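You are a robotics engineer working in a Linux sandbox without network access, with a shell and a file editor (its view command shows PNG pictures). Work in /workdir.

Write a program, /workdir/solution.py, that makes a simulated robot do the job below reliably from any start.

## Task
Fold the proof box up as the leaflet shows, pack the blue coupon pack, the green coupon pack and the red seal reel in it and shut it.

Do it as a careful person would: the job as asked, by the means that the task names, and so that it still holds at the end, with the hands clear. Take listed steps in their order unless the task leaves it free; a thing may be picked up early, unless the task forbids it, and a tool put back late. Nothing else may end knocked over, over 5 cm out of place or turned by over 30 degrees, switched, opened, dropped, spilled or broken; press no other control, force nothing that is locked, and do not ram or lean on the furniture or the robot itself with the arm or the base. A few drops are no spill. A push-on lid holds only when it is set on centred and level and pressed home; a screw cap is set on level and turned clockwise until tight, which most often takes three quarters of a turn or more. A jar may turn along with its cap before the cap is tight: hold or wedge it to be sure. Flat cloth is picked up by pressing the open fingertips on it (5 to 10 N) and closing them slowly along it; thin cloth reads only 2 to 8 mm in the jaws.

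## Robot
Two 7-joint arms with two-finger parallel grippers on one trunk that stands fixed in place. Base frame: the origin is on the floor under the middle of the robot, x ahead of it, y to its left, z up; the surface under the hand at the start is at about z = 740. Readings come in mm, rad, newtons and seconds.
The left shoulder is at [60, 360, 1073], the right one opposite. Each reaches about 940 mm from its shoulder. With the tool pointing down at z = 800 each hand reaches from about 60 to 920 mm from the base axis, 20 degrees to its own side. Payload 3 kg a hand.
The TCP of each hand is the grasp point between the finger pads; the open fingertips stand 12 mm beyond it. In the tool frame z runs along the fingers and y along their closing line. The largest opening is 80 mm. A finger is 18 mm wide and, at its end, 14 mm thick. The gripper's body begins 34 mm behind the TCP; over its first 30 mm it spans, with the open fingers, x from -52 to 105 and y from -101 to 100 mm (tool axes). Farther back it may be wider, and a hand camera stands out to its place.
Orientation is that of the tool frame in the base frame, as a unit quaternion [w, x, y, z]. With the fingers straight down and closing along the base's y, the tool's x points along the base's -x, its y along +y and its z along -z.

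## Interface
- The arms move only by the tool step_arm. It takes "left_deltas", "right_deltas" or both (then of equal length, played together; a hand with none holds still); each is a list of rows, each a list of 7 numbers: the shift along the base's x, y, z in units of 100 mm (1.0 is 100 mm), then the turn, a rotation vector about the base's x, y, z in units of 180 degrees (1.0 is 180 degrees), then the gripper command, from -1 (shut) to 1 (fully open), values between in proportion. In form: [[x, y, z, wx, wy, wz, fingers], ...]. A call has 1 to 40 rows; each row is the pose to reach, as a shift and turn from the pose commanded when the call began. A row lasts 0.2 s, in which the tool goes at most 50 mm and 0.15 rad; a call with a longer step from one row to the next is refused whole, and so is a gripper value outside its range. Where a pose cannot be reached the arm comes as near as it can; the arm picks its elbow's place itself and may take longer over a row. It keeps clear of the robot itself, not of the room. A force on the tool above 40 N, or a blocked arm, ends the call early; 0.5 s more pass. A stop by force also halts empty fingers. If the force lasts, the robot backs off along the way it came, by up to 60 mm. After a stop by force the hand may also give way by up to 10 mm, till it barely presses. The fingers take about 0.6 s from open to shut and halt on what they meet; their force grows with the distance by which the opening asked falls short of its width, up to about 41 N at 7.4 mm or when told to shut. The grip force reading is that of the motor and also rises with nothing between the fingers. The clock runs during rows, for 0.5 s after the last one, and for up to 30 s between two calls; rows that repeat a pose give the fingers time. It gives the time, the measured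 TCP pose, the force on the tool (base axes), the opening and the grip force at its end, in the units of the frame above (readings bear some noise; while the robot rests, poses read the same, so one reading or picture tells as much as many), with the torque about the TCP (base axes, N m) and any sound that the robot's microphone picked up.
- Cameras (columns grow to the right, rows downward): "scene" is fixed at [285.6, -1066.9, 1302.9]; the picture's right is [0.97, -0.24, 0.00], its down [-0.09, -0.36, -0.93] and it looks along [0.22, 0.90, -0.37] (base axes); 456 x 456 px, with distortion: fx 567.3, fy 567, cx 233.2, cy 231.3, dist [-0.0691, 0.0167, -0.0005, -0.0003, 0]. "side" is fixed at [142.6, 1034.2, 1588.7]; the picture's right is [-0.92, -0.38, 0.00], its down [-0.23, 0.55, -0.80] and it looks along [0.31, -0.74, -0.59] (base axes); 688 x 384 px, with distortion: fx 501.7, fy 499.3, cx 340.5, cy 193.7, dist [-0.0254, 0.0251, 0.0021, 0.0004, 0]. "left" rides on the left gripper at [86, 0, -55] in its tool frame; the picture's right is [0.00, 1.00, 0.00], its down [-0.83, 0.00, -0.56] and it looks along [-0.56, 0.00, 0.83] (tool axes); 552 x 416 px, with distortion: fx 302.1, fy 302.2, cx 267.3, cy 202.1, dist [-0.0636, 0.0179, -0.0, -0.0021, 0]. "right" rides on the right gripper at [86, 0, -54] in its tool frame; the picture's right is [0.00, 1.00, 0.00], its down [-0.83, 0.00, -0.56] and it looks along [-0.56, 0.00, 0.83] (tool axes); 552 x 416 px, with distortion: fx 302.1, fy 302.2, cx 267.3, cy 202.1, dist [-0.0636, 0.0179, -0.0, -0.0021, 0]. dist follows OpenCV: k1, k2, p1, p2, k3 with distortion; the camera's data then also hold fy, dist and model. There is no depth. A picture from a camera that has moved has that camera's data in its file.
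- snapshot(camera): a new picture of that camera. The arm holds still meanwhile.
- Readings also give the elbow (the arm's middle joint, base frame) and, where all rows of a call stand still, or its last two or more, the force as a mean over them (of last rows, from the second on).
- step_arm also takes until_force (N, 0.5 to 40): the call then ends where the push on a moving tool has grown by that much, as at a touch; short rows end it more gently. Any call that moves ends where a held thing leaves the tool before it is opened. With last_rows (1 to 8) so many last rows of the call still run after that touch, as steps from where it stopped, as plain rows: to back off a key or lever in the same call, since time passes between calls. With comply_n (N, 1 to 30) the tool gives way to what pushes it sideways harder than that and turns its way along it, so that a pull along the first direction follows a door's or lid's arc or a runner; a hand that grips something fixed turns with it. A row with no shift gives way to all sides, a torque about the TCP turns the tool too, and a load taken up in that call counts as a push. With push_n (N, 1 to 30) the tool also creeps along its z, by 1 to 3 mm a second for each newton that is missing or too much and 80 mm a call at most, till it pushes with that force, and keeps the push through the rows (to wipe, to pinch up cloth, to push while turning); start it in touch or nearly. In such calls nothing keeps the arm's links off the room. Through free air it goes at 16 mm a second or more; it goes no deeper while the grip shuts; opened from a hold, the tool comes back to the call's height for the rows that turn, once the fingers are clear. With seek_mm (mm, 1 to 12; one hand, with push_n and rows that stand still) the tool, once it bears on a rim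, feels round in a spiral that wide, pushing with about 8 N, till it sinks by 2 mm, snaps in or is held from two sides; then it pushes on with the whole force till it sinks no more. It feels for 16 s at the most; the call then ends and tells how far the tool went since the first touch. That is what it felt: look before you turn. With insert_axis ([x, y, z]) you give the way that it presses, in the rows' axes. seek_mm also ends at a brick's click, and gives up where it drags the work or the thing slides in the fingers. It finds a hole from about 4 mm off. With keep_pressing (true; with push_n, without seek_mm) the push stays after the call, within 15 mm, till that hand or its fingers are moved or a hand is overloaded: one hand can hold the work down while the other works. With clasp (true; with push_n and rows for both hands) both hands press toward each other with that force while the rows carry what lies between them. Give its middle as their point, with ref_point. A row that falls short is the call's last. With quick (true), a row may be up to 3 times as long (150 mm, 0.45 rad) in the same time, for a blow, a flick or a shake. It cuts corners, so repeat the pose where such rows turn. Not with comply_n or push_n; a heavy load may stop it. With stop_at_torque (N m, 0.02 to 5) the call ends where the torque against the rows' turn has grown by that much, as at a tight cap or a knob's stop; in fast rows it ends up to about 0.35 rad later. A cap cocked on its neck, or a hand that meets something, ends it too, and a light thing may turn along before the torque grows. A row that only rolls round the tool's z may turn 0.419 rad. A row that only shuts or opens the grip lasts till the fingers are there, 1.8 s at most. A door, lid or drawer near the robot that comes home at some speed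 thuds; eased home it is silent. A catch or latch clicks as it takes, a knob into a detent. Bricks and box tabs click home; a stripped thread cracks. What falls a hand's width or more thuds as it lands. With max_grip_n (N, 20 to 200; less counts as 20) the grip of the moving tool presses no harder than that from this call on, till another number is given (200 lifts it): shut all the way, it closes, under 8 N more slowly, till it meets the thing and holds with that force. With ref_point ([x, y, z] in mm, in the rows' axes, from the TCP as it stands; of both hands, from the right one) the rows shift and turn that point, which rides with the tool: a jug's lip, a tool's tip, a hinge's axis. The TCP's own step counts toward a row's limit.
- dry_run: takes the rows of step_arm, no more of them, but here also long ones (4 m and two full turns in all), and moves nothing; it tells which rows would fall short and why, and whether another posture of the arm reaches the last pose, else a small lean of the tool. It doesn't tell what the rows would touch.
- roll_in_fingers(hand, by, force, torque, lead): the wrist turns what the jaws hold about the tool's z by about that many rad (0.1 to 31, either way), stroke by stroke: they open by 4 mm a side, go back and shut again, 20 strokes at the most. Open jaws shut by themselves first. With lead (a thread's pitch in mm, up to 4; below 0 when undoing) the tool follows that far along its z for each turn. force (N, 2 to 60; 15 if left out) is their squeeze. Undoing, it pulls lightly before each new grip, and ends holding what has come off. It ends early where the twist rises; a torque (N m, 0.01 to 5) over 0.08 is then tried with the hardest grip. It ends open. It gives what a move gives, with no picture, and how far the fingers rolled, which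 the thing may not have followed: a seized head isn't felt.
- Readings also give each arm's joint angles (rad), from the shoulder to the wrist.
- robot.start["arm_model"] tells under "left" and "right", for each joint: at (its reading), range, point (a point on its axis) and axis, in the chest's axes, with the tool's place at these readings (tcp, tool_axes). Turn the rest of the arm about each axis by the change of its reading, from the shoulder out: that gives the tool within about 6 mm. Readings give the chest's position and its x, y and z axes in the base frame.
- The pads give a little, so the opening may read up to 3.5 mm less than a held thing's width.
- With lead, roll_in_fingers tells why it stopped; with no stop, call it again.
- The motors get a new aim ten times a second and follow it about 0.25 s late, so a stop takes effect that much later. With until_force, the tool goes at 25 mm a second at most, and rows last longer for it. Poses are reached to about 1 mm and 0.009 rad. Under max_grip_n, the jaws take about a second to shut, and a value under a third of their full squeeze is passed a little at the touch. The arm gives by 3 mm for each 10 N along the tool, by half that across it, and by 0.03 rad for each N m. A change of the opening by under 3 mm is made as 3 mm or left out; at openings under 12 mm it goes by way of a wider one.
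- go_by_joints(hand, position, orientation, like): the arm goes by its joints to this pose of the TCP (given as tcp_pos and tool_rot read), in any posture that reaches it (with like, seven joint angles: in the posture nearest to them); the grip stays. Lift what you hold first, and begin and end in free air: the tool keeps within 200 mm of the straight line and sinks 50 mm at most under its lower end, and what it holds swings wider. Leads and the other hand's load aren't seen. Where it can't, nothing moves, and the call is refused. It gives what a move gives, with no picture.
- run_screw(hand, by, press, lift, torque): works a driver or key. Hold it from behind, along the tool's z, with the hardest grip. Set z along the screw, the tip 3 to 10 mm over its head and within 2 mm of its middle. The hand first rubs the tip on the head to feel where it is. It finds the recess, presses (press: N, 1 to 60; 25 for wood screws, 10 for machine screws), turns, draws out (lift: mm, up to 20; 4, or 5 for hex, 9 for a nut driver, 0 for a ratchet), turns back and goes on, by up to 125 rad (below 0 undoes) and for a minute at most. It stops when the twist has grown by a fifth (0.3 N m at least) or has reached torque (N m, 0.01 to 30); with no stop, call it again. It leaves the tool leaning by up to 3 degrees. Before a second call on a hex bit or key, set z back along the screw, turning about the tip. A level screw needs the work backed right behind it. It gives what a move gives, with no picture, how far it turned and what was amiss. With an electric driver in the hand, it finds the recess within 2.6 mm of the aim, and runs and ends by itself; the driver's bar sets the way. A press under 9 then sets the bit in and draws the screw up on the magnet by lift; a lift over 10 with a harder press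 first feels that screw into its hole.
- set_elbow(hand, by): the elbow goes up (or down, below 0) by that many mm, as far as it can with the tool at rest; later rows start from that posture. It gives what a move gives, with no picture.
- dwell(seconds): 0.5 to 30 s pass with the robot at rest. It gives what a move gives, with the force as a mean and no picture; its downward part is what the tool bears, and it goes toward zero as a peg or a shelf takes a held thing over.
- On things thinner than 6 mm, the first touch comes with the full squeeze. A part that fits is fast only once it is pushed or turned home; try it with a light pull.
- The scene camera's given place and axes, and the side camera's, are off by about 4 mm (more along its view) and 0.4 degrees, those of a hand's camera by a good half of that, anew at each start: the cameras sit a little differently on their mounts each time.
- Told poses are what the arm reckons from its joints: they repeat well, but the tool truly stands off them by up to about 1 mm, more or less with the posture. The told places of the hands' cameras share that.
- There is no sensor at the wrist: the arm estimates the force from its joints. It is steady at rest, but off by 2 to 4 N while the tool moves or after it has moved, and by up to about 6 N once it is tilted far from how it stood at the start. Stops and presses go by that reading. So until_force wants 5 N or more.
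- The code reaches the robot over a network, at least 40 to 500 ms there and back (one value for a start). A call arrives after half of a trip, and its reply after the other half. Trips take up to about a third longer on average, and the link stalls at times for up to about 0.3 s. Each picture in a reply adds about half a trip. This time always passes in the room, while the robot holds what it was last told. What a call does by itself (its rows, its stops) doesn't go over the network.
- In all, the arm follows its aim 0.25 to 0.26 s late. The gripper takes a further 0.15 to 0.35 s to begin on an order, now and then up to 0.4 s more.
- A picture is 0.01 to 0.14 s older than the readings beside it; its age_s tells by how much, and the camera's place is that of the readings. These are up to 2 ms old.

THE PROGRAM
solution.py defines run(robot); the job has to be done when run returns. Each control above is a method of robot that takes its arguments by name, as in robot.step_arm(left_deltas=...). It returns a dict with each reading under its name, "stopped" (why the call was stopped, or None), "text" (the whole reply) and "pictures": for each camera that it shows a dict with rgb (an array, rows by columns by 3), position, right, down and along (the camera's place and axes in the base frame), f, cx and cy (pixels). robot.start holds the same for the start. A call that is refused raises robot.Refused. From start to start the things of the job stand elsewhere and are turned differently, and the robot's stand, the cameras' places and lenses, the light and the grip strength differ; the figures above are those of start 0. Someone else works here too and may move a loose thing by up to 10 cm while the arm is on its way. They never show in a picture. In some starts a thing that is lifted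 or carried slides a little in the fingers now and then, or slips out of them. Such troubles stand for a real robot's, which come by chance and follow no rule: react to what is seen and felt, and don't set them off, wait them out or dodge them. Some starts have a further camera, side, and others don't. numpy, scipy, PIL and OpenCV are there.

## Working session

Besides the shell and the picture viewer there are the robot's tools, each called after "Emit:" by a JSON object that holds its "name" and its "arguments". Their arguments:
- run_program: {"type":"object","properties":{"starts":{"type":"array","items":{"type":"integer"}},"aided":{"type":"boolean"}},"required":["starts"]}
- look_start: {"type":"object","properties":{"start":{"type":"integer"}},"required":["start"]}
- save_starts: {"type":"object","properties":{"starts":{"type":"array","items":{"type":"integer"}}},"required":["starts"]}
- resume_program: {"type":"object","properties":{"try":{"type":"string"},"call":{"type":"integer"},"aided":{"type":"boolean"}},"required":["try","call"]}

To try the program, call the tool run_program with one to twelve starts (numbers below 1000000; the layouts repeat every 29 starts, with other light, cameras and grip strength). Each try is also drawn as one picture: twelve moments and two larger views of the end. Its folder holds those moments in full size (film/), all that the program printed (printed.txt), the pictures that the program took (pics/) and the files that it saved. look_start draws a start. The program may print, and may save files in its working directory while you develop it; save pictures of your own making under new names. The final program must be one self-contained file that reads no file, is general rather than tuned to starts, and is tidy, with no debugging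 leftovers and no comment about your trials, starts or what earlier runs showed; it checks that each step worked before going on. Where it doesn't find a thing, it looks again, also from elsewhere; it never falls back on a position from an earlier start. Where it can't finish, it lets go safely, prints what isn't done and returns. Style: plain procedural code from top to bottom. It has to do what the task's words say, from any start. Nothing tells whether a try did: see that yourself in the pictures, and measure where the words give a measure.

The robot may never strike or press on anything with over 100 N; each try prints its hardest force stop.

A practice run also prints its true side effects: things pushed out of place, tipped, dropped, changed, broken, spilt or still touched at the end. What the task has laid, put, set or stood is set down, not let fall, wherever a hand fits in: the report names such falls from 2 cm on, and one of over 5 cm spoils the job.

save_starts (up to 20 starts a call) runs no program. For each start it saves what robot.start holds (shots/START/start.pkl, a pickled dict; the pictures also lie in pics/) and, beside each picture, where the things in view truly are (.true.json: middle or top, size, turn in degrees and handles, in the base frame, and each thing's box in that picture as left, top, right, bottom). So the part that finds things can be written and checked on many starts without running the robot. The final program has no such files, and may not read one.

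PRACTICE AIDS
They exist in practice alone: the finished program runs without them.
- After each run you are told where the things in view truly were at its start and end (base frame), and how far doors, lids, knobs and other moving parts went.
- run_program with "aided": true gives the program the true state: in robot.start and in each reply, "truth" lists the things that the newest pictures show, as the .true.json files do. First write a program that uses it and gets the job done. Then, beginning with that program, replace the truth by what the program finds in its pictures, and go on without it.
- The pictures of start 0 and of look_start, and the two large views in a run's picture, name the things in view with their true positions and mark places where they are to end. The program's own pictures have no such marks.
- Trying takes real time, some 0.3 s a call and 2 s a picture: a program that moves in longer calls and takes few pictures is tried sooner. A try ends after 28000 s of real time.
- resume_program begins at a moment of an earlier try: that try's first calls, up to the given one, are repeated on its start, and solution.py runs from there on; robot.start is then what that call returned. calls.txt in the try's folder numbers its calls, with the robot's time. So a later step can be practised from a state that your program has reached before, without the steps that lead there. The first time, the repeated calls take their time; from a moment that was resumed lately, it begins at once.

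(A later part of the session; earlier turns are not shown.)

```bash
cd /workdir && cat src/p3_steps.py
```

```text
# ---------------------------------------------------------------- looking

def look_with_both(left_pose, right_pose):
    move({LEFT: [left_pose] * 2, RIGHT: [right_pose] * 2})
    straighten_arms()
    return [look(LEFT), look(RIGHT)]


def survey():
    """Pictures of the whole table from high up, each time from slightly different places."""
    lift_hands(240)
    ahead, aside = ((0, 0), (40, 50), (-30, 25))[S.surveys % 3]
    S.surveys += 1
    views = []
    for x, y, height, lean in ((400, 360, 430, 5), (440, 150, 430, 5), (400, 230, 450, 28)):
        views += look_with_both(*[viewpoint((x + ahead, side * (y + aside), height), 180, lean) for side in (1, -1)])
    return views


def find_box_anew(known=True):
    """Gives the box's pose and the views of the table; a box that was seen before cannot have turned far."""
    views = survey()
    searches = [((550, 0, S.box[2]), (300, 380, 60 if known else 180))]
    for middle, spread in [(S.box, (160, 160, 45))] * known + searches:
        box = search_box(views, S.angles, middle, spread)
        if box is not None:
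            return fit_box(views, box, S.angles)[0], views
    raise Trouble("the box was not found")


def lift_hands(height=130):
    """Takes both hands straight up, clear of the box."""
    if min(tip(hand)[2] for hand in (LEFT, RIGHT)) < height - 10:
        move({hand: [shifted(hand, UP * max(0, height - tip(hand)[2]))] for hand in (LEFT, RIGHT)})


def overlook():
    lift_hands()
    x, y = np.clip(from_box((-55, 85, 0))[:2], (340, -180), (530, 180))
    return look_with_both(viewpoint((x, y + 130, 310), 180, 15), viewpoint((x, y - 130, 310), 180, 15))


def may_change(*names, angles=range(0, 106, 7)):
    """Notes the creases that the next look at the box has to measure afresh."""
    S.unsure = [[{name: angle} for angle in angles] for name in names]


def locate():
    """Looks at the box and updates its pose and its creases."""
    last_seen = S.box
    for again in (False, True):
        if again:
            S.box = find_box_anew()[0]
        views = overlook()
        changed = {name for choices in S.unsure for name in choices[0]}
        for choices in S.unsure:
            S.angles.update(likeliest(views, choices))
        loose = [name for name in PANELS if (S.angles[name] or name in changed) and name not in S.fixed]
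        box, angles, share = fit_box(views, S.box, S.angles, loose)
        if share > 0.7:
            S.box, S.angles, S.unsure = box, angles, []
            return
    S.box = last_seen
    raise Trouble("the box does not look as it should")


def calibrate_cameras():
    """Finds how the cameras sit on the hands, from views of the flat blank from several sides."""
    views = overlook()
    for height in (270, 150):
        views += look_with_both(viewpoint(from_box((0, 350, height)), 90, 0), viewpoint(from_box((0, -200, height)), 270, 0))
    box, _, share = fit_box(views, S.box, S.angles, calibrate=True)
    if share < 0.85:
        raise Trouble("the views of the blank do not agree")
    S.box, S.calibrated = box, True
    locate()


def find_item_anew(name):
    place = search_item(survey(), name)
    if place is None:
        raise Trouble(f"the {name} was not found")
    S.places[name] = place


def sight_item(view, name):
    """The item's middle and the direction of its length, from a view from straight above; or None."""
    span = np.arange(-130, 130, 1.0)
    points = grid(span + S.places[name][0], span + S.places[name][1], ITEM_HEIGHT)
    colour = np.nan_to_num(from_above([view], points, lambda v: colour_of(v, name)))
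    patch = np.uint8(colour > 0.5)
    for operation, size in ((cv2.MORPH_CLOSE, 3), (cv2.MORPH_OPEN, 7), (cv2.MORPH_CLOSE, 15)):
        patch = cv2.morphologyEx(patch, operation, np.ones((size, size), np.uint8))
    contours = cv2.findContours(patch, cv2.RETR_EXTERNAL, cv2.CHAIN_APPROX_NONE)[0]
    contours = [contour for contour in contours if 700 < cv2.contourArea(cv2.convexHull(contour)) < 4000]
    if not contours:
        return None
    (j, i), (along, across), angle = cv2.minAreaRect(max(contours, key=cv2.contourArea))
    return points[0, 0, :2] + (i, j), 90 - angle - (90 if along > across else 0)


# ---------------------------------------------------------------- handling the items

def stand_by(hand):
    """Takes a hand out of the other one's way."""
    go(hand, on_table((430, 440 if hand == LEFT else -440, 250), tool(180), 80))


def sight_closely(hand, name):
    """Looks at the item from above until the camera is right over it. Gives the direction of its length."""
    for _ in range(3):
        heading = 0 if np.linalg.norm(from_shoulder(hand, S.places[name])) > 540 else 180
        go(hand, *[viewpoint((*S.places[name], 210), heading, 34)] * 2)
        found = sight_item(look(hand), name)
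        if found is None:
            break
        off = np.linalg.norm(found[0] - S.places[name])
        S.places[name] = found[0]
        if off < 12:
            return found[1]
    S.lost.add(name)
    raise Trouble(f"the {name} is not where it was")


def pick(name):
    """Grips the item and gives the hand that holds it."""
    if name in S.lost:
        find_item_anew(name)
        S.lost.remove(name)
    hand, item = LEFT if S.places[name][1] > 0 else RIGHT, ITEMS[name]
    lift_hands()
    stand_by(other(hand))
    length_along = sight_closely(hand, name)
    least = 65 if hand == LEFT else 115
    heading = 180 if "reel" in name else (length_along - least) % 180 + least
    x, y = from_shoulder(hand, S.places[name])
    lean = np.interp(np.hypot(x, y), [260, 335, 770, 860], [15, 0, 0, -25])
    axes = tool(heading, np.degrees(np.arctan2(y, x)), lean)
    on_card = np.all(abs(to_box((*S.places[name], 0))[:2] - (0, 105)) < (100, 200))
    width, low = item.width + (9 if on_card else 22), 6 + CARD * on_card + 30 * abs(axes[2, 1])

    def over(height, width):
        return on_table((*S.places[name], height), axes, width)

    go(hand, over(110, 80), over(low + 55, 80), over(low + 55, 80))
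    found = sight_item(look(hand), name)
    if found is None or np.linalg.norm(found[0] - S.places[name]) > 20:
        raise Trouble(f"the {name} has moved")
    go(hand, over(low + 40, width), over(low + 30, width), over(low + 22, width))
    if touch(hand, over(low, width), push=12, step=5):
        raise Trouble(f"the fingers did not get round the {name}")
    go(hand, *[over(low, 0)] * 4, max_grip_n=30)
    if abs(opening(hand) - item.width + 1) > 4:
        raise Trouble(f"the {name} is not in the fingers")
    S.held = (hand, name, axes)
    return hand


def set_down(place, axes, floor, carry):
    """Carries the held item with its underside `carry` above the table and sets it down."""
    hand, name, _ = S.held
    go(hand, shifted(hand, UP * (carry + 6 - tip(hand)[2])), step=25)
    go(hand, *[on_table((*place, carry + 6), axes, 0)] * 2, step=30)
    if opening(hand) < ITEMS[name].width - 6:
        raise Trouble(f"the {name} slipped out")
    go(hand, on_table((*place, min(carry + 6, floor + 58)), axes, 0), step=15)
    touch(hand, on_table((*place, floor + 2), axes, 0), step=4)
    S.places[name], S.held = np.array(place), None
    grip(hand, ITEMS[name].width + 7, max_grip_n=200)
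    go(hand, shifted(hand, UP * 110), step=25)


def box_height():
    return max((PRISMS[name] @ rotation.T + shift)[:, 2].max() for name, (rotation, shift) in fold_up(S.box, S.angles).items())


def pack(name):
    """Sets an item on its seat in the tray and notes how far off it has come to lie."""
    S.off_seat.pop(name, None)
    locate()
    hand = pick(name)
    over_lid = to_box((*S.places[name], 0))[1] > 90
    set_down(from_box((*ITEMS[name].seat, 0))[:2], tool(180 + S.box[2]), CARD, box_height() + 18 if over_lid else 68)
    length_along = sight_closely(hand, name)
    askew = 0 if "reel" in name else abs((length_along - S.box[2] + 90) % 180 - 90)
    S.off_seat[name] = max(*abs(to_box((*S.places[name], 0))[:2] - ITEMS[name].seat) / (1, 1.5), askew / 1.5)
    locate()


# ---------------------------------------------------------------- laying the blank out

WORK_Y = -114


def work_pose():
    """Where the blank is to lie: square to the robot, with room for the hands on both long sides."""
    beyond = S.clutter[:, (YS > WORK_Y - 130) & (YS < WORK_Y + 340)].any(1) & (XS > S.edge + 150)
    farthest = XS[beyond].min(initial=900) - 200
    return np.array([max(min(max(500, S.edge + 160), farthest, 570), S.edge + 110, 400), WORK_Y, 0])


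def room_around_work():
    """Each cell's distance from all that the blank and the hands will pass over."""
    way = [footprint(S.box + (S.goal - S.box) * t, 145, -195, 340) for t in np.linspace(0, 1, 9)]
    return np.min(way + [footprint(S.goal, 165, -235, 365)], axis=0)


def in_the_way(name):
    return room_around_work().flat[distance_from(S.places[name]).argmin()] < ITEMS[name].radius


def park(name):
    """Sets an item aside at the nearest place that is roomy, or else as roomy as can be."""
    radius, place = ITEMS[name].radius, S.places[name]
    margins = [cv2.distanceTransform(np.uint8(~S.clutter), cv2.DIST_L2, 5) * CELL - 25, room_around_work() - 20]
    margins += [distance_from(S.places[neighbour]) - ITEMS[neighbour].radius - 10 for neighbour in ITEMS.keys() - {name}]
    in_reach = ((XS > max(S.edge + radius + 15, 300)) & (XS < 790))[:, None] & (YS * place[1] > 0) & (abs(YS) < 560)
    room = np.where(in_reach, np.minimum(np.min(margins, axis=0) - radius, 0), -np.inf)
    if room.max() < -35:
        raise Trouble(f"there is no free place for the {name}")
    i, j = np.unravel_index((distance_from(place) - 30 * room).argmin(), room.shape)
    hand = pick(name)
    set_down((XS[i], YS[j]), tool(180 if room[i, j] < 0 else heading_of(hand, S.aim[hand][1])), 0, 30)


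def lies_well(slack=1.0):
    return np.all(abs(S.box - S.goal) < np.array([7, 15, 3]) * slack)


def slide_box():
    """Slides the box to its place with a fingertip of each hand pressed lightly on it.

    A hand that moves away from the robot leans ahead, so that its fingers trail and do not dig in.
    """
    spots = np.array([(x, y, CARD) for y in range(-150, 291, 20) for x in (0, -50, 50)], float)
    if box_height() > 15:
        spots = spots[(spots[:, 0] == 0) & (spots[:, 1] > 25)]
    spots = spots[from_box(spots)[:, 0] > max(S.edge + 30, 300)]
    rights, lefts = (spots[np.linalg.norm(from_shoulder(hand, from_box(spots)), axis=1) < 760] for hand in (RIGHT, LEFT))
    pairs = [(abs(b[1] - a[1] - 360) + abs(a[1] + b[1] - 140) / 4 + abs(a[0]) + abs(b[0]), tuple(a), tuple(b))
             for a in rights for b in lefts if from_box(b)[1] - from_box(a)[1] > 130 and b[1] - a[1] > 255]
    if not pairs:
        raise Trouble("the box is out of reach")
    spots = dict(zip((RIGHT, LEFT), min(pairs)[1:]))

    leans = {hand: 15 * (from_box(spot, S.goal)[0] > from_box(spot)[0]) for hand, spot in spots.items()}
    corners = {hand: (-9 if leans[hand] else 0, 0, 12) for hand in spots}

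    def over(hand, box, height):
        return on_table(from_box((*spots[hand][:2], height), box), tool(180, 0, leans[hand]), 0, corners[hand])

    move({hand: [over(hand, S.box, 130), over(hand, S.box, 16)] for hand in spots})
    move({hand: [over(hand, S.box, 7)] for hand in spots}, step=4)
    for hand in spots:
        if not touch(hand, over(hand, S.box, -3)):
            raise Trouble("the box was not felt")
    way = [S.box + (S.goal - S.box) * t for t in np.linspace(0, 1.1, 7)]
    move({hand: [over(hand, box, tip(hand, corners[hand])[2]) for box in way[:1] * 3 + way] for hand in spots}, step=4, push_n=9)
    S.box = S.goal.copy()
    move({hand: [shifted(hand, UP * 17)] for hand in spots}, step=6)
    for hand in spots:
        resync(hand)
    locate()


# ---------------------------------------------------------------- folding

def hold(hand, x, y, heading, lean_to, lean, width=80, top=CARD, push=22):
    """Pins the box to the table with the fingertips."""
    S.pinning = push
    axes = tool(heading, lean_to, lean)
    at = (9 * np.round(toward(heading) @ toward(lean_to)), 0, 12)
    go(hand, on_box((x, y, top + 77), axes, width, at), on_box((x, y, top + 11), axes, width, at))
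    go(hand, on_box((x, y, top + 4), axes, width, at), step=4)
    if not touch(hand, on_box((x, y, top - 6), axes, width, at)):
        raise Trouble("the box was not felt")
    press(hand)


def pry(hand, holder, hinge, out, length, heading, raised=0, push=10, width=46, gap=7):
    """Gets a finger under the edge of a panel that lies flat on the table.

    One finger pushes against the edge and lifts it by friction; the hand then rolls and turns so
    that the other finger takes over lower down. Gives a function for that finger's poses:
    out from the hinge, up, how far the hand has come square again (0 to 1), and its lean.
    """
    normal, along = toward(out), toward(out + 90)
    upright = tool(heading, out, 0.5)
    half, lift, spring = width / 2 + 14, 7.5, push / 1.8
    first = (-9 * np.sign(toward(heading) @ normal), half * np.sign(upright[:, 1] @ along), 12)
    second = (first[0], -first[1], 12)
    skew, drop = np.degrees(2.5 / half), lift - 1.2

    def pose(finger, radius, height, yaw, roll, lean=0):
        axes = turn(along, lean) @ turn(normal, np.degrees(roll / (2 * half))) @ turn(UP, yaw) @ upright
        point = (*hinge, 0) + normal * radius + UP * height + along * (half if finger is first else -half)
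        return on_box(point, axes, width, finger)

    def lifting(radius, height, roll=-1):
        return pose(first, radius, height, skew, roll)

    def under(outward, height, square, lean):
        rest = 1 - square
        return pose(second, outward + (slack - spring) * rest, floor + height, -skew * rest, drop * rest, lean)

    go(hand, lifting(length + gap, 45), lifting(length + gap, 12))
    go(hand, lifting(length + gap, 4), step=4)
    on_the_table = touch(hand, lifting(length + gap, -5))
    floor = tip(hand, first)[2] + 0.4
    if not on_the_table and raised < 12:
        go(hand, lifting(length + gap, 14), lifting(length - 18, 14), lifting(length - 18, 7), step=8)
        touch(hand, lifting(length - 18, -1))
        floor = tip(hand, first)[2] + 0.4 - CARD
        go(hand, lifting(length - 18, 12), lifting(length + gap, 12), lifting(length + gap, 4), step=8)
    go(hand, lifting(length + gap - 1, floor))
    idle = force(hand)
    press(holder)
    if raised >= 12:
        floor, slack = max(floor, 0), spring - 4
        return under
    radius = length - 3
    for tries_left in (3, 2, 1, 0):
        go(hand, lifting(radius, floor), step=2)
        missing = push - (force(hand) - idle) @ turn(UP, S.box[2]) @ normal
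        if missing < 1.5 or not tries_left:
            break
        radius -= min(3.5, missing / 1.8)
    if missing > push - 2:
        raise Trouble("the panel's edge was not felt")
    slack = radius + spring - length
    for height in (2, 4.5, lift):
        radius = slack + np.sqrt((length - spring) ** 2 - (0.85 * height) ** 2)
        go(hand, lifting(radius, floor + height, height - 1.2), step=2)
    go(hand, pose(first, radius, floor + lift, skew / 2, drop), pose(first, radius, floor + lift, 0, drop))
    go(hand, pose(second, radius, floor + 1.2, -skew / 2, drop), pose(second, radius, floor + 1.2, -skew, drop))
    return under


def raising(under, length, angle, lean=0):
    """The pose of a finger that bears a pried panel at this angle."""
    cos, sin = cos_sin(angle)
    square = np.clip((angle - 25) / 45, 0, 1)
    overlap = 5.3 + 4.2 * square
    back_cos, back_sin = cos_sin(max(angle, 90 - lean))
    return under(length * cos + 1.5 * sin - overlap * back_cos,
                 length * sin - overlap * back_sin + 1.5 * max(0, -cos), square, lean)


def fold(name, hand, holder, hinge, length, heading, most, lean=28, seconds=6):
    """Folds a panel up and on to the angle `most`, from which it springs back to stand."""
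    may_change(name)
    raised = S.angles[name]
    under = pry(hand, holder, hinge, PANELS[name][2], length, heading, raised)
    for angle in np.degrees(6.5 / length) + np.array([4, 9, 15, 22]):
        if angle > raised - 10:
            go(hand, raising(under, length, angle), step=3)
    angles = [40, 48, 56, 64, 72, 81, 90, *np.linspace(100, most, 9)]
    way = [raising(under, length, angle, np.interp(angle, [32, 64, 90, 130], [0, 0.65, 0.85, 1]) * lean) for angle in angles]
    go(hand, *[pose for angle, pose in zip(angles, way) if angle > raised - 10], step=8)
    wait(seconds)
    go(hand, *way[-2:5:-1], under(length * 0.6, length * 0.8, 1, 20), under(length * 0.6 + 15, 80, 1, 20), step=12)
    let_up(holder)


def fold_lengthwise(name, x, y, length, most, seconds):
    """Folds a side or a wing; the hands stand one behind the other and lean apart."""
    sign = 1 if name.startswith("far") else -1
    far = LEFT if from_box((0, y, 0))[1] > 0 else RIGHT
    hand, holder = (far, other(far)) if sign > 0 else (other(far), far)
    out = 90 - 90 * sign
    aside = {LEFT: 130, RIGHT: -130}
    ready = {hand: (sign * (x + length + 5), 60, tool(180, out, 12)), holder: (-sign * 50, 80, tool(180, out + 180, 20))}
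    move({h: [on_box((at, y + aside[h], 130), axes, 60), on_box((at, y + aside[h] / 2, 80), axes, 60), on_box((at, y, z), axes, 60)]
          for h, (at, z, axes) in ready.items()})
    hold(holder, -sign * 40, y, 180, out + 180, 20)
    fold(name, hand, holder, (sign * x, y), length, 180, most, seconds=seconds)
    move({h: [shifted(h, UP * (85 - tip(h)[2])), shifted(h, (0, aside[h], 130 - tip(h)[2]))] for h in aside})
    locate()


SIDES = ("near side", "far side")
WINGS = ("near wing", "far wing")


def fold_side(name):
    fold_lengthwise(name, 91.5, 0, 48, 154, 10)


def fold_wing(name):
    fold_lengthwise(name, 87, 228, 40, 158, 6)


def turn_ear_in(sign_x, sign_y):
    """Pushes an ear in with the shut fingers, then squeezes it against its side so that it stays."""
    most = 152 if sign_y > 0 else 143

    def pose(inward, onward, width, height=32):
        lean = np.clip(-inward / 2, 0, 15) if sign_x < 0 else 0
        return on_box((sign_x * (91.5 - inward), sign_y * (83 + onward), height), tool(270, 0, lean), width)

    def face(angle, radius):
        cos, sin = cos_sin(angle)
        return radius * sin - 1.5 * cos, radius * cos + 1.5 * sin + 9

    go(RIGHT, pose(-38, 42, 0, 90), pose(-38, 42, 0, 54))
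    go(RIGHT, pose(-38, 42, 0), step=12)
    way = [pose(-27, 42, 0)] + [pose(face(angle, 34)[0] - 14, face(angle, 34)[1], 0) for angle in range(0, 91, 15)]
    go(RIGHT, *way, pose(10, 11.5, 0))
    grip(RIGHT, 70)
    way = []
    for angle, radius, gap in ((100, 43, 25), (110, 41, 18), (120, 39, 12), (128, 38, 8), (136, 38, 5),
                               (143, 38, 3), (min(149, most), 38, 2), (most, 38, 1.5)):
        inward, onward = face(angle, radius)
        middle, width = (inward - gap) / 2, inward + gap
        way.append(pose(middle, onward, width))
    go(RIGHT, *way, way[-1], way[-1])
    wait(3)
    go(RIGHT, *[pose(middle, onward, width + 12)] * 2,
       *[pose(middle + 20 * t, onward, width + 12 + (68 - width) * t) for t in (0.25, 0.5, 0.75, 1, 1, 1)])
    go(RIGHT, shifted(RIGHT, UP * 58))


EARS = {"near back ear": (-1, 1), "far back ear": (1, 1), "far front ear": (1, -1), "near front ear": (-1, -1)}


def ears_out():
    return [name for name in EARS if S.angles[name] < 50]


def fold_ears():
    move({LEFT: [on_box((0, 285, 130), tool(90, 90, 20), 80)], RIGHT: [on_box((-60, -30, 130), tool(270), 0)]})
    hold(LEFT, 0, 280, 90, 90, 20)
    may_change(*ears_out(), angles=(0, 15, 40, 90))
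    S.fixed.update(EARS)
    for name in ears_out():
        turn_ear_in(*EARS[name])
        S.angles[name] = 90
    let_up(LEFT)
    locate()


FRONT = ("front wall", "wall top", "inner wall")


def raise_front():
    """Lifts the front wall and what hangs on it off the table."""
    move({LEFT: [on_box((0, 100, 130), tool(180), 0)], RIGHT: [on_box((0, -210, 130), tool(270), 80)]})
    hold(LEFT, 0, 30, 180, 90, 8, width=0)
    may_change("front wall")
    under = pry(RIGHT, LEFT, (0, -86.5), 270, 103.8, 270, push=8, width=80)
    for angle in (5.5, 8, 12, 17):
        go(RIGHT, raising(under, 103.8, angle), step=3)
    go(RIGHT, *[raising(under, 103.8 - angle / 15, angle) for angle in range(24, 61, 6)], step=8)
    go(RIGHT, shifted(RIGHT, (0, -64, 5)), step=10)
    let_up(LEFT)
    locate()


def roll_front():
    """Stands the front wall up, turns its top over the ears and latches the inner wall's tabs."""
    move({LEFT: [on_box((0, 215, 130), tool(90, 90, 20), 80)], RIGHT: [on_box((0, -220, 130), tool(180), 0)]})
    hold(LEFT, 0, 200, 90, 90, 20)
    may_change(*FRONT)

    def pose(y, height, width, lean=0):
        return on_box((0, y, height), tool(180, 270, lean), width, (0, width / 2, 12))

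    def face(angle, radius):
        cos, sin = cos_sin(angle)
        cos_half, sin_half = cos_sin(angle / 2)
        return -86.5 + 6.8 * sin_half + radius * sin - 1.5 * cos, 49.5 + 6.8 * cos_half + radius * cos + 1.5 * sin

    go(RIGHT, pose(-220, 110, 0, 15), pose(-220, 25, 0, 15))
    go(RIGHT, pose(-215, 10, 0, 15), step=8)
    way = []
    for angle in range(10, 91, 8):
        cos, sin = cos_sin(angle)
        way.append(pose(-100.5 - 100 * cos - 1.5 * sin, max(10, 100 * sin - 13), 0, 15 * min(1, (90 - angle) / 30)))
    go(RIGHT, *way)
    way = [face(angle, 32 + angle / 8) for angle in range(10, 91, 10)]
    go(RIGHT, *[pose(y - 14, height, 0) for y, height in way])
    go(RIGHT, *[pose(*face(90, 31), width) for width in (15, 30, 45, 56, 56, 56, 56)])
    way = []
    for angle, gap, radius in ((100, 16, 32), (110, 12, 33), (120, 8, 34), (130, 5, 35),
                               (140, 3, 37), (148, 2, 39), (154, 2, 41), (158, 2, 42)):
        y, height = face(angle, radius)
        way.append(pose(y, height, y + 88 + gap))
    for _ in range(8):
        if not go(RIGHT, *way, until_force=16, step=4):
            break
        passed = sum(position[2] > measured(RIGHT)[0][2] for position, _, _ in way)
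        way = way[max(0, passed - 1):]
        go(RIGHT, shifted(RIGHT, UP * 3))
    let_up(LEFT)
    go(RIGHT, pose(-57, 12, 33), pose(-57, 8.5, 33), pose(-57, 8.5, 33), step=2)
    go(RIGHT, *[pose(width - 89, 8.5, width) for width in (28, 28, 23, 23, 18, 18, 14, 14)])
    for _ in range(6):
        if not latched():
            with suppress(Trouble):
                latch()
    grip(RIGHT, 80)
    rise(RIGHT, 75)
    S.angles.update(dict.fromkeys(FRONT, 90))
    if latched():
        S.angles.update(dict.fromkeys(SIDES, 89.5))
        S.fixed.update(FRONT + SIDES)
        may_change()
    locate()


def latch():
    """The jaws bring the tabs to their slots and hold them there lightly while the palm presses them home."""
    go(RIGHT, *[on_box((0, -83, 9.5), tool(180), 16)] * 2, max_grip_n=200)
    grip(RIGHT, 0)
    grip(RIGHT, 0, max_grip_n=20)
    touch(RIGHT, shifted(RIGHT, -UP * 18), push=28)
    grip(RIGHT, 13, max_grip_n=200)
    touch(RIGHT, shifted(RIGHT, -UP * 12), push=22)


def latched():
    """Each of the inner wall's two tabs clicks as it takes."""
    return S.clicks >= 2


LID_STATES = [{"back wall": wall, "lid": lid} for wall, lid in
              ((2, 4), (12, 6), (25, 12), (40, 25), (10, 45), (50, 45), (65, 55), (85, 35), (85, 60), (90, 75), (90, 90))]


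def hold_tray():
    height = max(130, box_height() + 30)
    move({LEFT: [on_box((0, 340, height), tool(90), 46)], RIGHT: [on_box((0, -115, height), tool(270, 270, 40), 80)]})
    hold(RIGHT, 0, -85, 270, 270, 40, top=51, push=16)
    S.unsure = [LID_STATES]


def behind_lid(outward, height, _square, lean):
    return on_box((0, 86.5 + outward, height), tool(90, 90, lean), 46, (-9, 0, 12))


def bearing(length, angle, overlap, under=behind_lid):
    """The pose of the fingers that bear the lid at this angle, `overlap` in from the lid's end."""
    wall_cos, wall_sin = cos_sin(np.interp(angle, [0, 30, 90, 130, 180], [0, 18, 64, 88, 90]))
    cos, sin = cos_sin(angle)
    lean = np.interp(angle, [2, 8, 14, 20, 90, 130, 150, 180], [0, 10, 30, 45, 45, 30, 15, 8])
    back_cos, back_sin = cos_sin(max(angle, 90 - lean))
    return under(48 * wall_cos + length * cos + 1.5 * sin - overlap * back_cos,
                 1 + 48 * wall_sin + length * sin - 1.5 * cos - overlap * back_sin,
                 np.clip((angle - 18) / 12, 0, 1), lean)


def lid_angle():
    return S.angles["back wall"] + S.angles["lid"]


def start_lid(length, gap):
    """Gets the fingers under the lid's end and raises it a little."""
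    if lid_angle() > 57 or 48 * cos_sin(S.angles["back wall"])[1] + length * cos_sin(lid_angle())[1] > 18:
        go(LEFT, behind_lid(length + 80, 80, 1, 25), behind_lid(length + 80, 22, 1, 25))
        go(LEFT, behind_lid(length + 70, 11, 1, 25), behind_lid(length + 43, 11, 1, 25), step=8)
        go(LEFT, *[bearing(length, angle, 18) for angle in (14, 17, 20, 25, 30)], step=10)
    else:
        under = pry(LEFT, RIGHT, (0, 86.5), 90, 48 + length, 90, push=6.5, gap=gap)
        for angle in (4, 7, 10):
            go(LEFT, bearing(length, angle, 5.5, under), step=5)
        go(LEFT, *[bearing(length, angle, 5.5, under) for angle in (12, 14, 17, 20)],
           bearing(length, 25, 12, under), bearing(length, 30, 18, under), step=10)


def lid_lies_back():
    return abs(S.angles["back wall"]) + abs(S.angles["lid"]) < 20


def fold_back_wall():
    """Stands the back wall up by swinging the lid, then lays the lid back to have its wings and flap folded."""
    hold_tray()
    if not S.wall_folded:
        start_lid(202, 7)
        way = [bearing(202, angle, 22) for angle in range(40, 121, 10)]
        go(LEFT, *way, step=25)
        S.wall_folded = likeliest([look(RIGHT)], LID_STATES)["back wall"] > 45
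        go(LEFT, *way[::-1], on_box((0, 360, 130), tool(90, 90, 30), 46), step=30)
    arc = [np.multiply(cos_sin(angle), 190 + angle / 3) + (86.5, 3) for angle in range(85, 9, -15)]
    go(LEFT, on_box((0, 360, 275), tool(90), 80), on_box((0, arc[0][0], 275), tool(90), 80))
    go(LEFT, *[on_box((0, y, height), tool(90), 80) for y, height in arc], on_box((0, 275, 12), tool(90), 80), step=25)
    touch(LEFT, on_box((0, 275, -3), tool(90), 80), push=10)
    wait(4)
    rise(LEFT, 60)
    let_up(RIGHT)
    S.angles.update(LID_STATES[0])
    locate()


def fold_flap():
    """The flap is left a little open, so that it springs against the front wall and keeps the lid shut."""
    move({LEFT: [on_box((0, 355, 130), tool(90), 46)], RIGHT: [on_box((0, 170, 130), tool(270, 270, 15), 80)]})
    hold(RIGHT, 0, 200, 270, 270, 15)
    fold("flap", LEFT, RIGHT, (0, 297.7), 38.8, 90, 120, lean=22)
    locate()


def lid_at(*angles):
    """Poses of the fingers on the lid, near its hinge, where they leave room for the other hand at the flap."""
    return [bearing(164, angle, 100) for angle in angles]


def before_flap(y, height):
    return on_box((0, y, height), tool(270, 270, 40), 80, (-9, 0, 12))


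def swing_lid():
    """Brings the lid over the tray. The back wall has to stand first, or the wings catch on the ears."""
    hold_tray()
    if lid_angle() < 85:
        start_lid(164, 28)
        go(LEFT, *[bearing(164, angle, 18) for angle in range(40, 131, 10)], step=25)
        onward = [bearing(164, angle, 18) for angle in (138, 146, 153, 160)]
    else:
        go(LEFT, behind_lid(120, 130, 1, 35), behind_lid(75, 33, 1, 35))
        go(LEFT, *[behind_lid(*np.multiply(cos_sin(angle), 42) + 1, 1, 35) for angle in range(45, 91, 9)],
           behind_lid(1, 50, 1, 35), bearing(164, 140, 154), bearing(164, 140, 125), step=6)
        onward = lid_at(142, 150, 157)
    let_up(RIGHT)
    go(RIGHT, before_flap(-145, 90))
    go(LEFT, *onward, step=10)


def tuck_flap():
    """One hand bears down on the lid while the other nudges the flap on till it drops in behind the front wall."""
    go(LEFT, *lid_at(161), step=8)
    go(RIGHT, before_flap(-110, 90), before_flap(-90, 86), before_flap(-78, 76), step=4)
    move({LEFT: lid_at(164), RIGHT: [before_flap(-74, 64.5)]}, step=2)
    go(LEFT, *lid_at(168, 173, 173), step=1.5)
    for y in range(-72, -49, 2):
        if measured(LEFT)[0][2] - S.aim[LEFT][0][2] < 4:
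            go(RIGHT, before_flap(y - 16, 66), before_flap(-135, 90), step=4)
            return
        go(RIGHT, *[before_flap(y, 64.5)] * 2)
    raise Trouble("the flap does not go in")


def shut():
    """Swings the lid over, tucks its flap in and presses it level with the front wall."""
    if lid_angle() < 140:
        swing_lid()
    else:
        move({LEFT: [behind_lid(20, 170, 1, 20)], RIGHT: [before_flap(-170, 190), before_flap(-135, 90)]})
    S.unsure = [LID_STATES, [{"flap": angle} for angle in (25, 45, 65, 90)]]
    if lid_angle() < 168:
        tuck_flap()
    move({LEFT: lid_at(177, 177), RIGHT: [before_flap(-160, 110), before_flap(-230, 150)]}, step=10)
    wait(5)
    go(LEFT, behind_lid(-70, 75, 1, 8), on_box((0, -76, 75), tool(90), 46), on_box((0, -76, 62), tool(90), 46), step=20)
    touch(LEFT, on_box((0, -76, 45), tool(90), 46), push=15)
    wait(5)
    let_up(LEFT)
    S.angles.update(LID_STATES[-1], flap=90)
    locate()


def is_shut():
    return lid_angle() > 173
```

```bash
cd /workdir && cat src/p4_run.py && cat src/dbg.py && cat src/t3.py src/t2.py
```

```text
# ---------------------------------------------------------------- the job

def let_go():
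    """After a trouble: puts back what a hand still holds, and draws the fingers out and up."""
    for hand in (LEFT, RIGHT):
        resync(hand)
    if S.held:
        hand, name, axes = S.held
        S.lost.add(name)
        if opening(hand) > ITEMS[name].width - 6:
            with suppress(Trouble):
                set_down(S.places[name], axes, 0, max(tip(hand)[2], 30))
        if S.held and opening(hand) > ITEMS[name].width - 6:
            with suppress(Trouble):
                touch(hand, shifted(hand, UP * (4 - tip(hand)[2])), step=4)
        S.held = None
    for hand in (LEFT, RIGHT):
        with suppress(Trouble):
            grip(hand, min(80, opening(hand) + 10), max_grip_n=200)
            if tip(hand)[2] < 200:
                position, axes, width = S.aim[hand]
                go(hand, (position - 45 * axes[:, 2], axes, width), step=10)
        resync(hand)
    with suppress(Trouble):
        lift_hands(240)


def persist(done, step, *arguments, tries=4, squarely=True):
    """Repeats a step until it is seen to be done; tells whether it is."""
    for _ in range(tries):
        try:
            if S.troubled:
                locate()
                S.troubled = False
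            if done():
                return True
            if squarely and not lies_well(1.5):
                for _ in range(3):
                    if not lies_well():
                        slide_box()
            step(*arguments)
        except Trouble as trouble:
            print(f"{' '.join((step.__name__, *arguments)).replace('_', ' ')}: {trouble}")
            let_go()
            S.troubled = True
    with suppress(Trouble):
        if S.troubled:
            locate()
            S.troubled = False
    return not S.troubled and done()


def begin(robot):
    S.robot, S.reply, S.mirror = robot, robot.start, np.ones(3)
    S.aim = {hand: (*measured(hand), min(80, opening(hand))) for hand in (LEFT, RIGHT)}
    S.mount, S.grey = {LEFT: np.zeros(6), RIGHT: np.zeros(6)}, {}
    S.box, S.angles, S.fixed, S.unsure = np.zeros(3), dict.fromkeys(PANELS, 0.0), set(), []
    S.places, S.lost, S.off_seat, S.held = {}, set(), {}, None
    S.clicks, S.surveys = 0, 0
    S.troubled = S.calibrated = S.wall_folded = False


def take_stock():
    """Finds the blank, the items, the table's edge and what else stands about."""
    S.box, views = find_box_anew(known=False)
    if cos_sin(S.box[2])[0] < 0:
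        set_mirror(-S.mirror[1])
        S.box, views = find_box_anew(known=False)
    S.box[2] = (S.box[2] + 180) % 360 - 180
    S.box = fit_box(views, S.box, S.angles, calibrate=True)[0]
    S.places = {name: search_item(views, name) for name in ITEMS}
    for name in ITEMS:
        if S.places[name] is None:
            find_item_anew(name)
    S.edge = table_edge(views)
    S.clutter = clutter(views)
    S.goal = work_pose()
    locate()


def do_the_job():
    """Gives what could not be done, or None."""
    for tries_left in (2, 1, 0):
        try:
            take_stock()
            break
        except Trouble as trouble:
            if not tries_left:
                return f"{trouble}; nothing is folded or packed"
    for name in ITEMS:
        persist(lambda: not in_the_way(name), park, name, squarely=False)
    persist(lies_well, slide_box, tries=5, squarely=False)
    persist(lambda: S.calibrated, calibrate_cameras, tries=2)

    for name in SIDES:
        if not persist(lambda: S.angles[name] > 80, fold_side, name):
            return f"the {name} is not up; the box is not folded, packed or shut"
    if not persist(lambda: not ears_out(), fold_ears):
        return "the ears are not in; the box is not folded, packed or shut"
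    if not persist(lambda: S.angles["front wall"] > 9, raise_front):
        return "the front wall is not up; the box is not folded, packed or shut"
    if not persist(latched, roll_front, tries=3) and S.angles["front wall"] < 84:
        return "the front wall is not latched; the box is not folded, packed or shut"
    persist(lambda: S.wall_folded and lid_lies_back(), fold_back_wall, tries=3)
    for name in WINGS:
        if not persist(lambda: S.angles[name] > 82, fold_wing, name):
            return f"the lid's {name} is not folded; the box is not packed or shut"
    if not persist(lambda: S.angles["flap"] > 55, fold_flap, squarely=False):
        return "the lid's flap is not folded; the box is not packed or shut"

    for name in ITEMS:
        persist(lambda: S.off_seat.get(name, np.inf) < 5, pack, name, squarely=False)
        if S.off_seat.get(name, np.inf) > 20:
            return f"the {name} is not in the box; the box is not shut"
    if not persist(is_shut, shut, tries=3, squarely=False):
        return "the lid is not shut"
    return None if latched() else "the front wall's tabs were not heard to latch"


def run(robot):
    begin(robot)
    left_undone = do_the_job()
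    with suppress(Trouble):
        lift_hands(200)
    print(f"Not done: {left_undone}." if left_undone else "The box is folded, packed and shut.")

# ---------------------------------------------------------------- DEBUG (not part of the final file)
import pickle, traceback, sys
np.set_printoptions(suppress=True, precision=1, linewidth=150)
D = SimpleNamespace(T={}, n=0, log=[], seen=set(), calls=0, elbows=False)
import builtins
def print(*a):
    with open('dbg.txt','a') as f: builtins.print(*a,file=f)
    if str(a[0]).startswith(('RESULT','ABORTED')): builtins.print(*a)
def _caller():
    names=[f.name for f in traceback.extract_stack() if f.filename==__file__ and not f.name.startswith('_') and f.name not in('run','move','go','touch','step_arm','snapshot','dwell','<module>','<lambda>','<listcomp>','<dictcomp>','attempt','call','look','look_with_both','overlook')]
    return '/'.join(names[-3:])
def elbow_swing(hand):
    shoulder = np.array(S.robot.start["arm_model"][arm(hand)]["point"][0]) + S.reply["chest position"]
    reach = np.cross(np.array(S.reply[arm(hand) + "_tcp_pos"]) - shoulder, UP)
    return abs((S.reply[arm(hand) + "_elbow"] - shoulder) @ reach) / np.linalg.norm(reach)
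class _Proxy:
    def __init__(s, robot): s.r=robot; s.start=dict(robot.start); s.start.setdefault('arm_model',{'left':{'point':[[60,360,0]]},'right':{'point':[[60,-360,0]]}}); s.Refused=robot.Refused; s._note(robot.start)
    def _note(s, r):
        if r.get('truth'):
            D.seen=set()
            for t in r['truth']:
                n=t['name'].replace('proof box ',''); D.T[n]=t; D.seen.add(n)
    def __getattr__(s, name):
        def call(**kw):
            r=getattr(s.r,name)(**kw); s._note(r); D.calls+=1
            if name=='snapshot':
                D.n+=1
                pic={k:v for k,v in r['pictures'][kw['camera']].items() if k!='rgb'}
                D.log.append(dict(call=D.calls,cam=kw['camera'],pic=pic,truth=r.get('truth'),who=_caller(),mirror=S.mirror[1],box=np.array(S.box),angles=dict(getattr(S,'angles',{})),
                                  reply={k:v for k,v in S.reply.items() if k not in('pictures','truth','text','arm_model')}))
                pickle.dump(D.log,open('log.pkl','wb'))
            elif name=='step_arm':
                extra=[l for l in r['text'].split('\n') if not l.startswith(('time','left_','right_','chest','stopped','left joints','right joints','stops so far','truth'))]
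                bad='out of reach' in r['text'] or (r['stopped'] and 'as much' not in r['stopped'])
                if bad or any('thud' in l or 'click' in l for l in extra):
                    print(f"  #{D.calls} [{r['time']:.0f}] {_caller()}", (r['stopped'] or '')[:100], *[l[:160] for l in extra], *[(h[0],np.array(r[h+'_tcp_pos']).round().tolist(),r[h+'_force']) for h in ('left','right') if h+'_deltas' in kw])
            if name=='go_by_joints': print(f'  #{D.calls} go_by_joints',kw['hand'],r['stopped'] or '')
            if D.elbows and name!='snapshot' and name!='dry_run' and 'left_elbow' in r:
                S.reply=r
                for h in (LEFT,RIGHT):
                    e=elbow_swing(h)
                    if abs(e-D.sw.get(h,0))>70: print(f'  #{D.calls} {_caller()} {name} {h} elbow swing {e:.0f}',r[arm(h)+'_joint angles']); D.sw[h]=e
            return r
        return call
_PIV={'right side':(91.5,0),'left side':(-91.5,0),'front wall':(0,-86.5),'back wall':(0,86.5)}
def _truebox():
    T={n:D.T[n] for n in D.seen}; m=S.mirror[1]
    P=[(0,0)] if 'proof box' in T else []; Q=[T['proof box']['centre'][:2]] if P else []
    for n in _PIV:
        if n in T: P.append(_PIV[n]); Q.append(T[n]['pivot'][:2])
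    if 'lid' in T and abs(T.get('back wall',{'now':9})['now'])<3: P.append((0,134.5)); Q.append(T['lid']['pivot'][:2])
    if 'lid flap' in T and abs(T['lid flap']['pivot'][2]-741.5)<8: P.append((0,297.7)); Q.append(T['lid flap']['pivot'][:2])
    if len(P)<3: return None
    P=np.array(P,float)@[1,1j]; Q=np.array(Q,float)@[1,1j]
    e=np.sum((Q-Q.mean())*np.conj(P-P.mean())); e/=abs(e); o=Q.mean()-e*P.mean(); yaw=np.degrees(np.angle(e))
    if m<0: yaw=(180-yaw+180)%360-180
    return np.array([o.real,o.imag*m,yaw])
def _state():
    return ' '.join((''.join(x[0] for x in k.split()) if k!='lid' else k)+'=%d'%round(t['now']) for k,t in sorted(D.T.items()) if 'now' in t and k in D.seen and abs(t['now'])>0.6)
_begin=begin
def begin(robot):
    P=_Proxy(robot)
    if 'left_tcp_pos' not in P.start: P.start.update({k:v for k,v in robot.dwell(seconds=0.5).items() if k!='pictures'}); D.calls+=1
    _begin(P)
_locate=locate
def locate():
    try: v=_locate()
    finally:
        t=_truebox(); ab=lambda k:(''.join(x[0] for x in k.split()) if k not in('lid','flap') else k)
        tr={k:x for k,x in (y.split('=') for y in _state().split())}; new=' '.join(f'{k}={x}' for k,x in tr.items() if abs(int(x)-int(D.tr.get(k,0)))>1); D.tr.update(tr)
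        print(f'#{D.calls} {_caller().replace("/locate","").replace("do_the_job/","").replace("persist/","")}:',S.box,'err',(S.box-t) if t is not None else '','|',' '.join('%s=%d'%(ab(k),round(a)) for k,a in S.angles.items() if a and k not in S.fixed),'| TRUE',new)
        D.states[D.calls]=pickle.loads(pickle.dumps({k:v for k,v in vars(S).items() if k not in('robot','reply')})); pickle.dump(D.states,open('states.pkl','wb'))
    return v
D.states={}; D.sw={}; D.tr={}
_sight_closely=sight_closely
def sight_closely(hand,name):
    r=_sight_closely(hand,name); t=D.T.get(name)
    print(f'  #{D.calls} sight {name[:4]}',S.places[name],round(r),'err',(S.places[name]-np.array(t['centre'][:2])*S.mirror[:2],round(t['centre'][2]),round((r-t['yaw']*S.mirror[1]+90)%180-90) if 'yaw' in t else '') if t else '')
    return r
_let_go=let_go
def let_go():
    e=sys.exc_info()[1]
    print('  TROUBLE',D.calls,[(f.name,f.lineno) for f in traceback.extract_tb(e.__traceback__)][1:] if e else ''); S.robot.r.snapshot(camera='scene'); D.calls+=1
    D.troubles+=1
    if D.troubles>D.max_troubles: raise SystemExit
    _let_go()
D.troubles=0; D.max_troubles=4
_take_stock=take_stock
def take_stock():
    _take_stock(); print('stock: goal',S.goal,'edge',S.edge,{k[:4]:v.round().tolist() for k,v in S.places.items()})
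def _resume(robot,run,call,**more):
    global take_stock,in_the_way
    D.calls=call; begin(robot); st=pickle.load(open(f'/workdir/runs/{run}/states.pkl','rb'))[call]; vars(S).update(st); vars(S).update(more)
    take_stock=lambda:None
    if S.calibrated: in_the_way=lambda n:False
def _peek(h,tag=''):
    look(h); print('  peek',D.calls,tag,_truebox(),_state(),'tilt',D.T.get('proof box',{}).get('tilt'),force(LEFT),force(RIGHT))
def _fine(h,tag=''):
    look(h); T=D.T; print('  fine',D.calls,tag,' '.join('%s=%.1f'%(''.join(x[0] for x in k.split()),t['now']) for k,t in sorted(T.items()) if 'now' in t and k in D.seen and abs(t['now'])>3),'| tip',tip(other(h)),'w',opening(other(h)),S.reply[arm(other(h))+'_grip_force'],force(other(h)),'clicks',S.clicks)
def _job():
    try: print('RESULT',do_the_job()); lift_hands(200)
    except SystemExit: print('ABORTED')
def _trace(hand,eye,names,scene=False):
    """peek after each move of `hand` made inside the named functions"""
    global move
    inner=move
    def traced(ways,**kw):
        r=inner(ways,**kw)
        st=[f for f in traceback.extract_stack() if f.name in names]
        if st and list(ways)==[hand] and sum(f.name=='traced' for f in traceback.extract_stack())==1:
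            _fine(eye,f'L{st[-1].lineno} {"STOP" if r else ""}')
            if scene: S.robot.r.snapshot(camera='scene'); D.calls+=1
        return r
    move=traced
def _lidtrace(names):
    global move
    inner=move
    def traced(ways,**kw):
        try: r=inner(ways,**kw)
        finally:
            st=[f for f in traceback.extract_stack() if f.name in names]
            if st and sum(f.name=='traced' for f in traceback.extract_stack())==1 and not any(f.name in('start_lid','hold_tray','locate') for f in traceback.extract_stack()):
                S.robot.snapshot(camera='scene'); T=D.T; m=S.mirror
                g=lambda n:(round(T[n]['now'],1) if n in D.seen else None)
                pv=lambda n:(to_box((np.array(T[n]['pivot'])-UP*740)*m)[1:] if n in D.seen else None)
                print(f'  {D.calls} L{st[-1].lineno}',list(ways)[0][0],'bw',g('back wall'),'lid',g('lid'),'lf',g('lid flap'),'fwY',pv('front wall'),'flaphinge',pv('lid flap'),'L',tip(LEFT,(-9,0,12))[1:],force(LEFT)[1:],'R',tip(RIGHT,(-9,0,12))[1:],force(RIGHT)[1:])
        return r
    move=traced
def run(robot):
    _resume(robot,'091_start4',439)
    _lidtrace(['shut','swing_lid','tuck_flap'])
    print('RESULT',persist(is_shut, shut, tries=1, squarely=False))
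def run(robot):
    begin(robot); _job()
```

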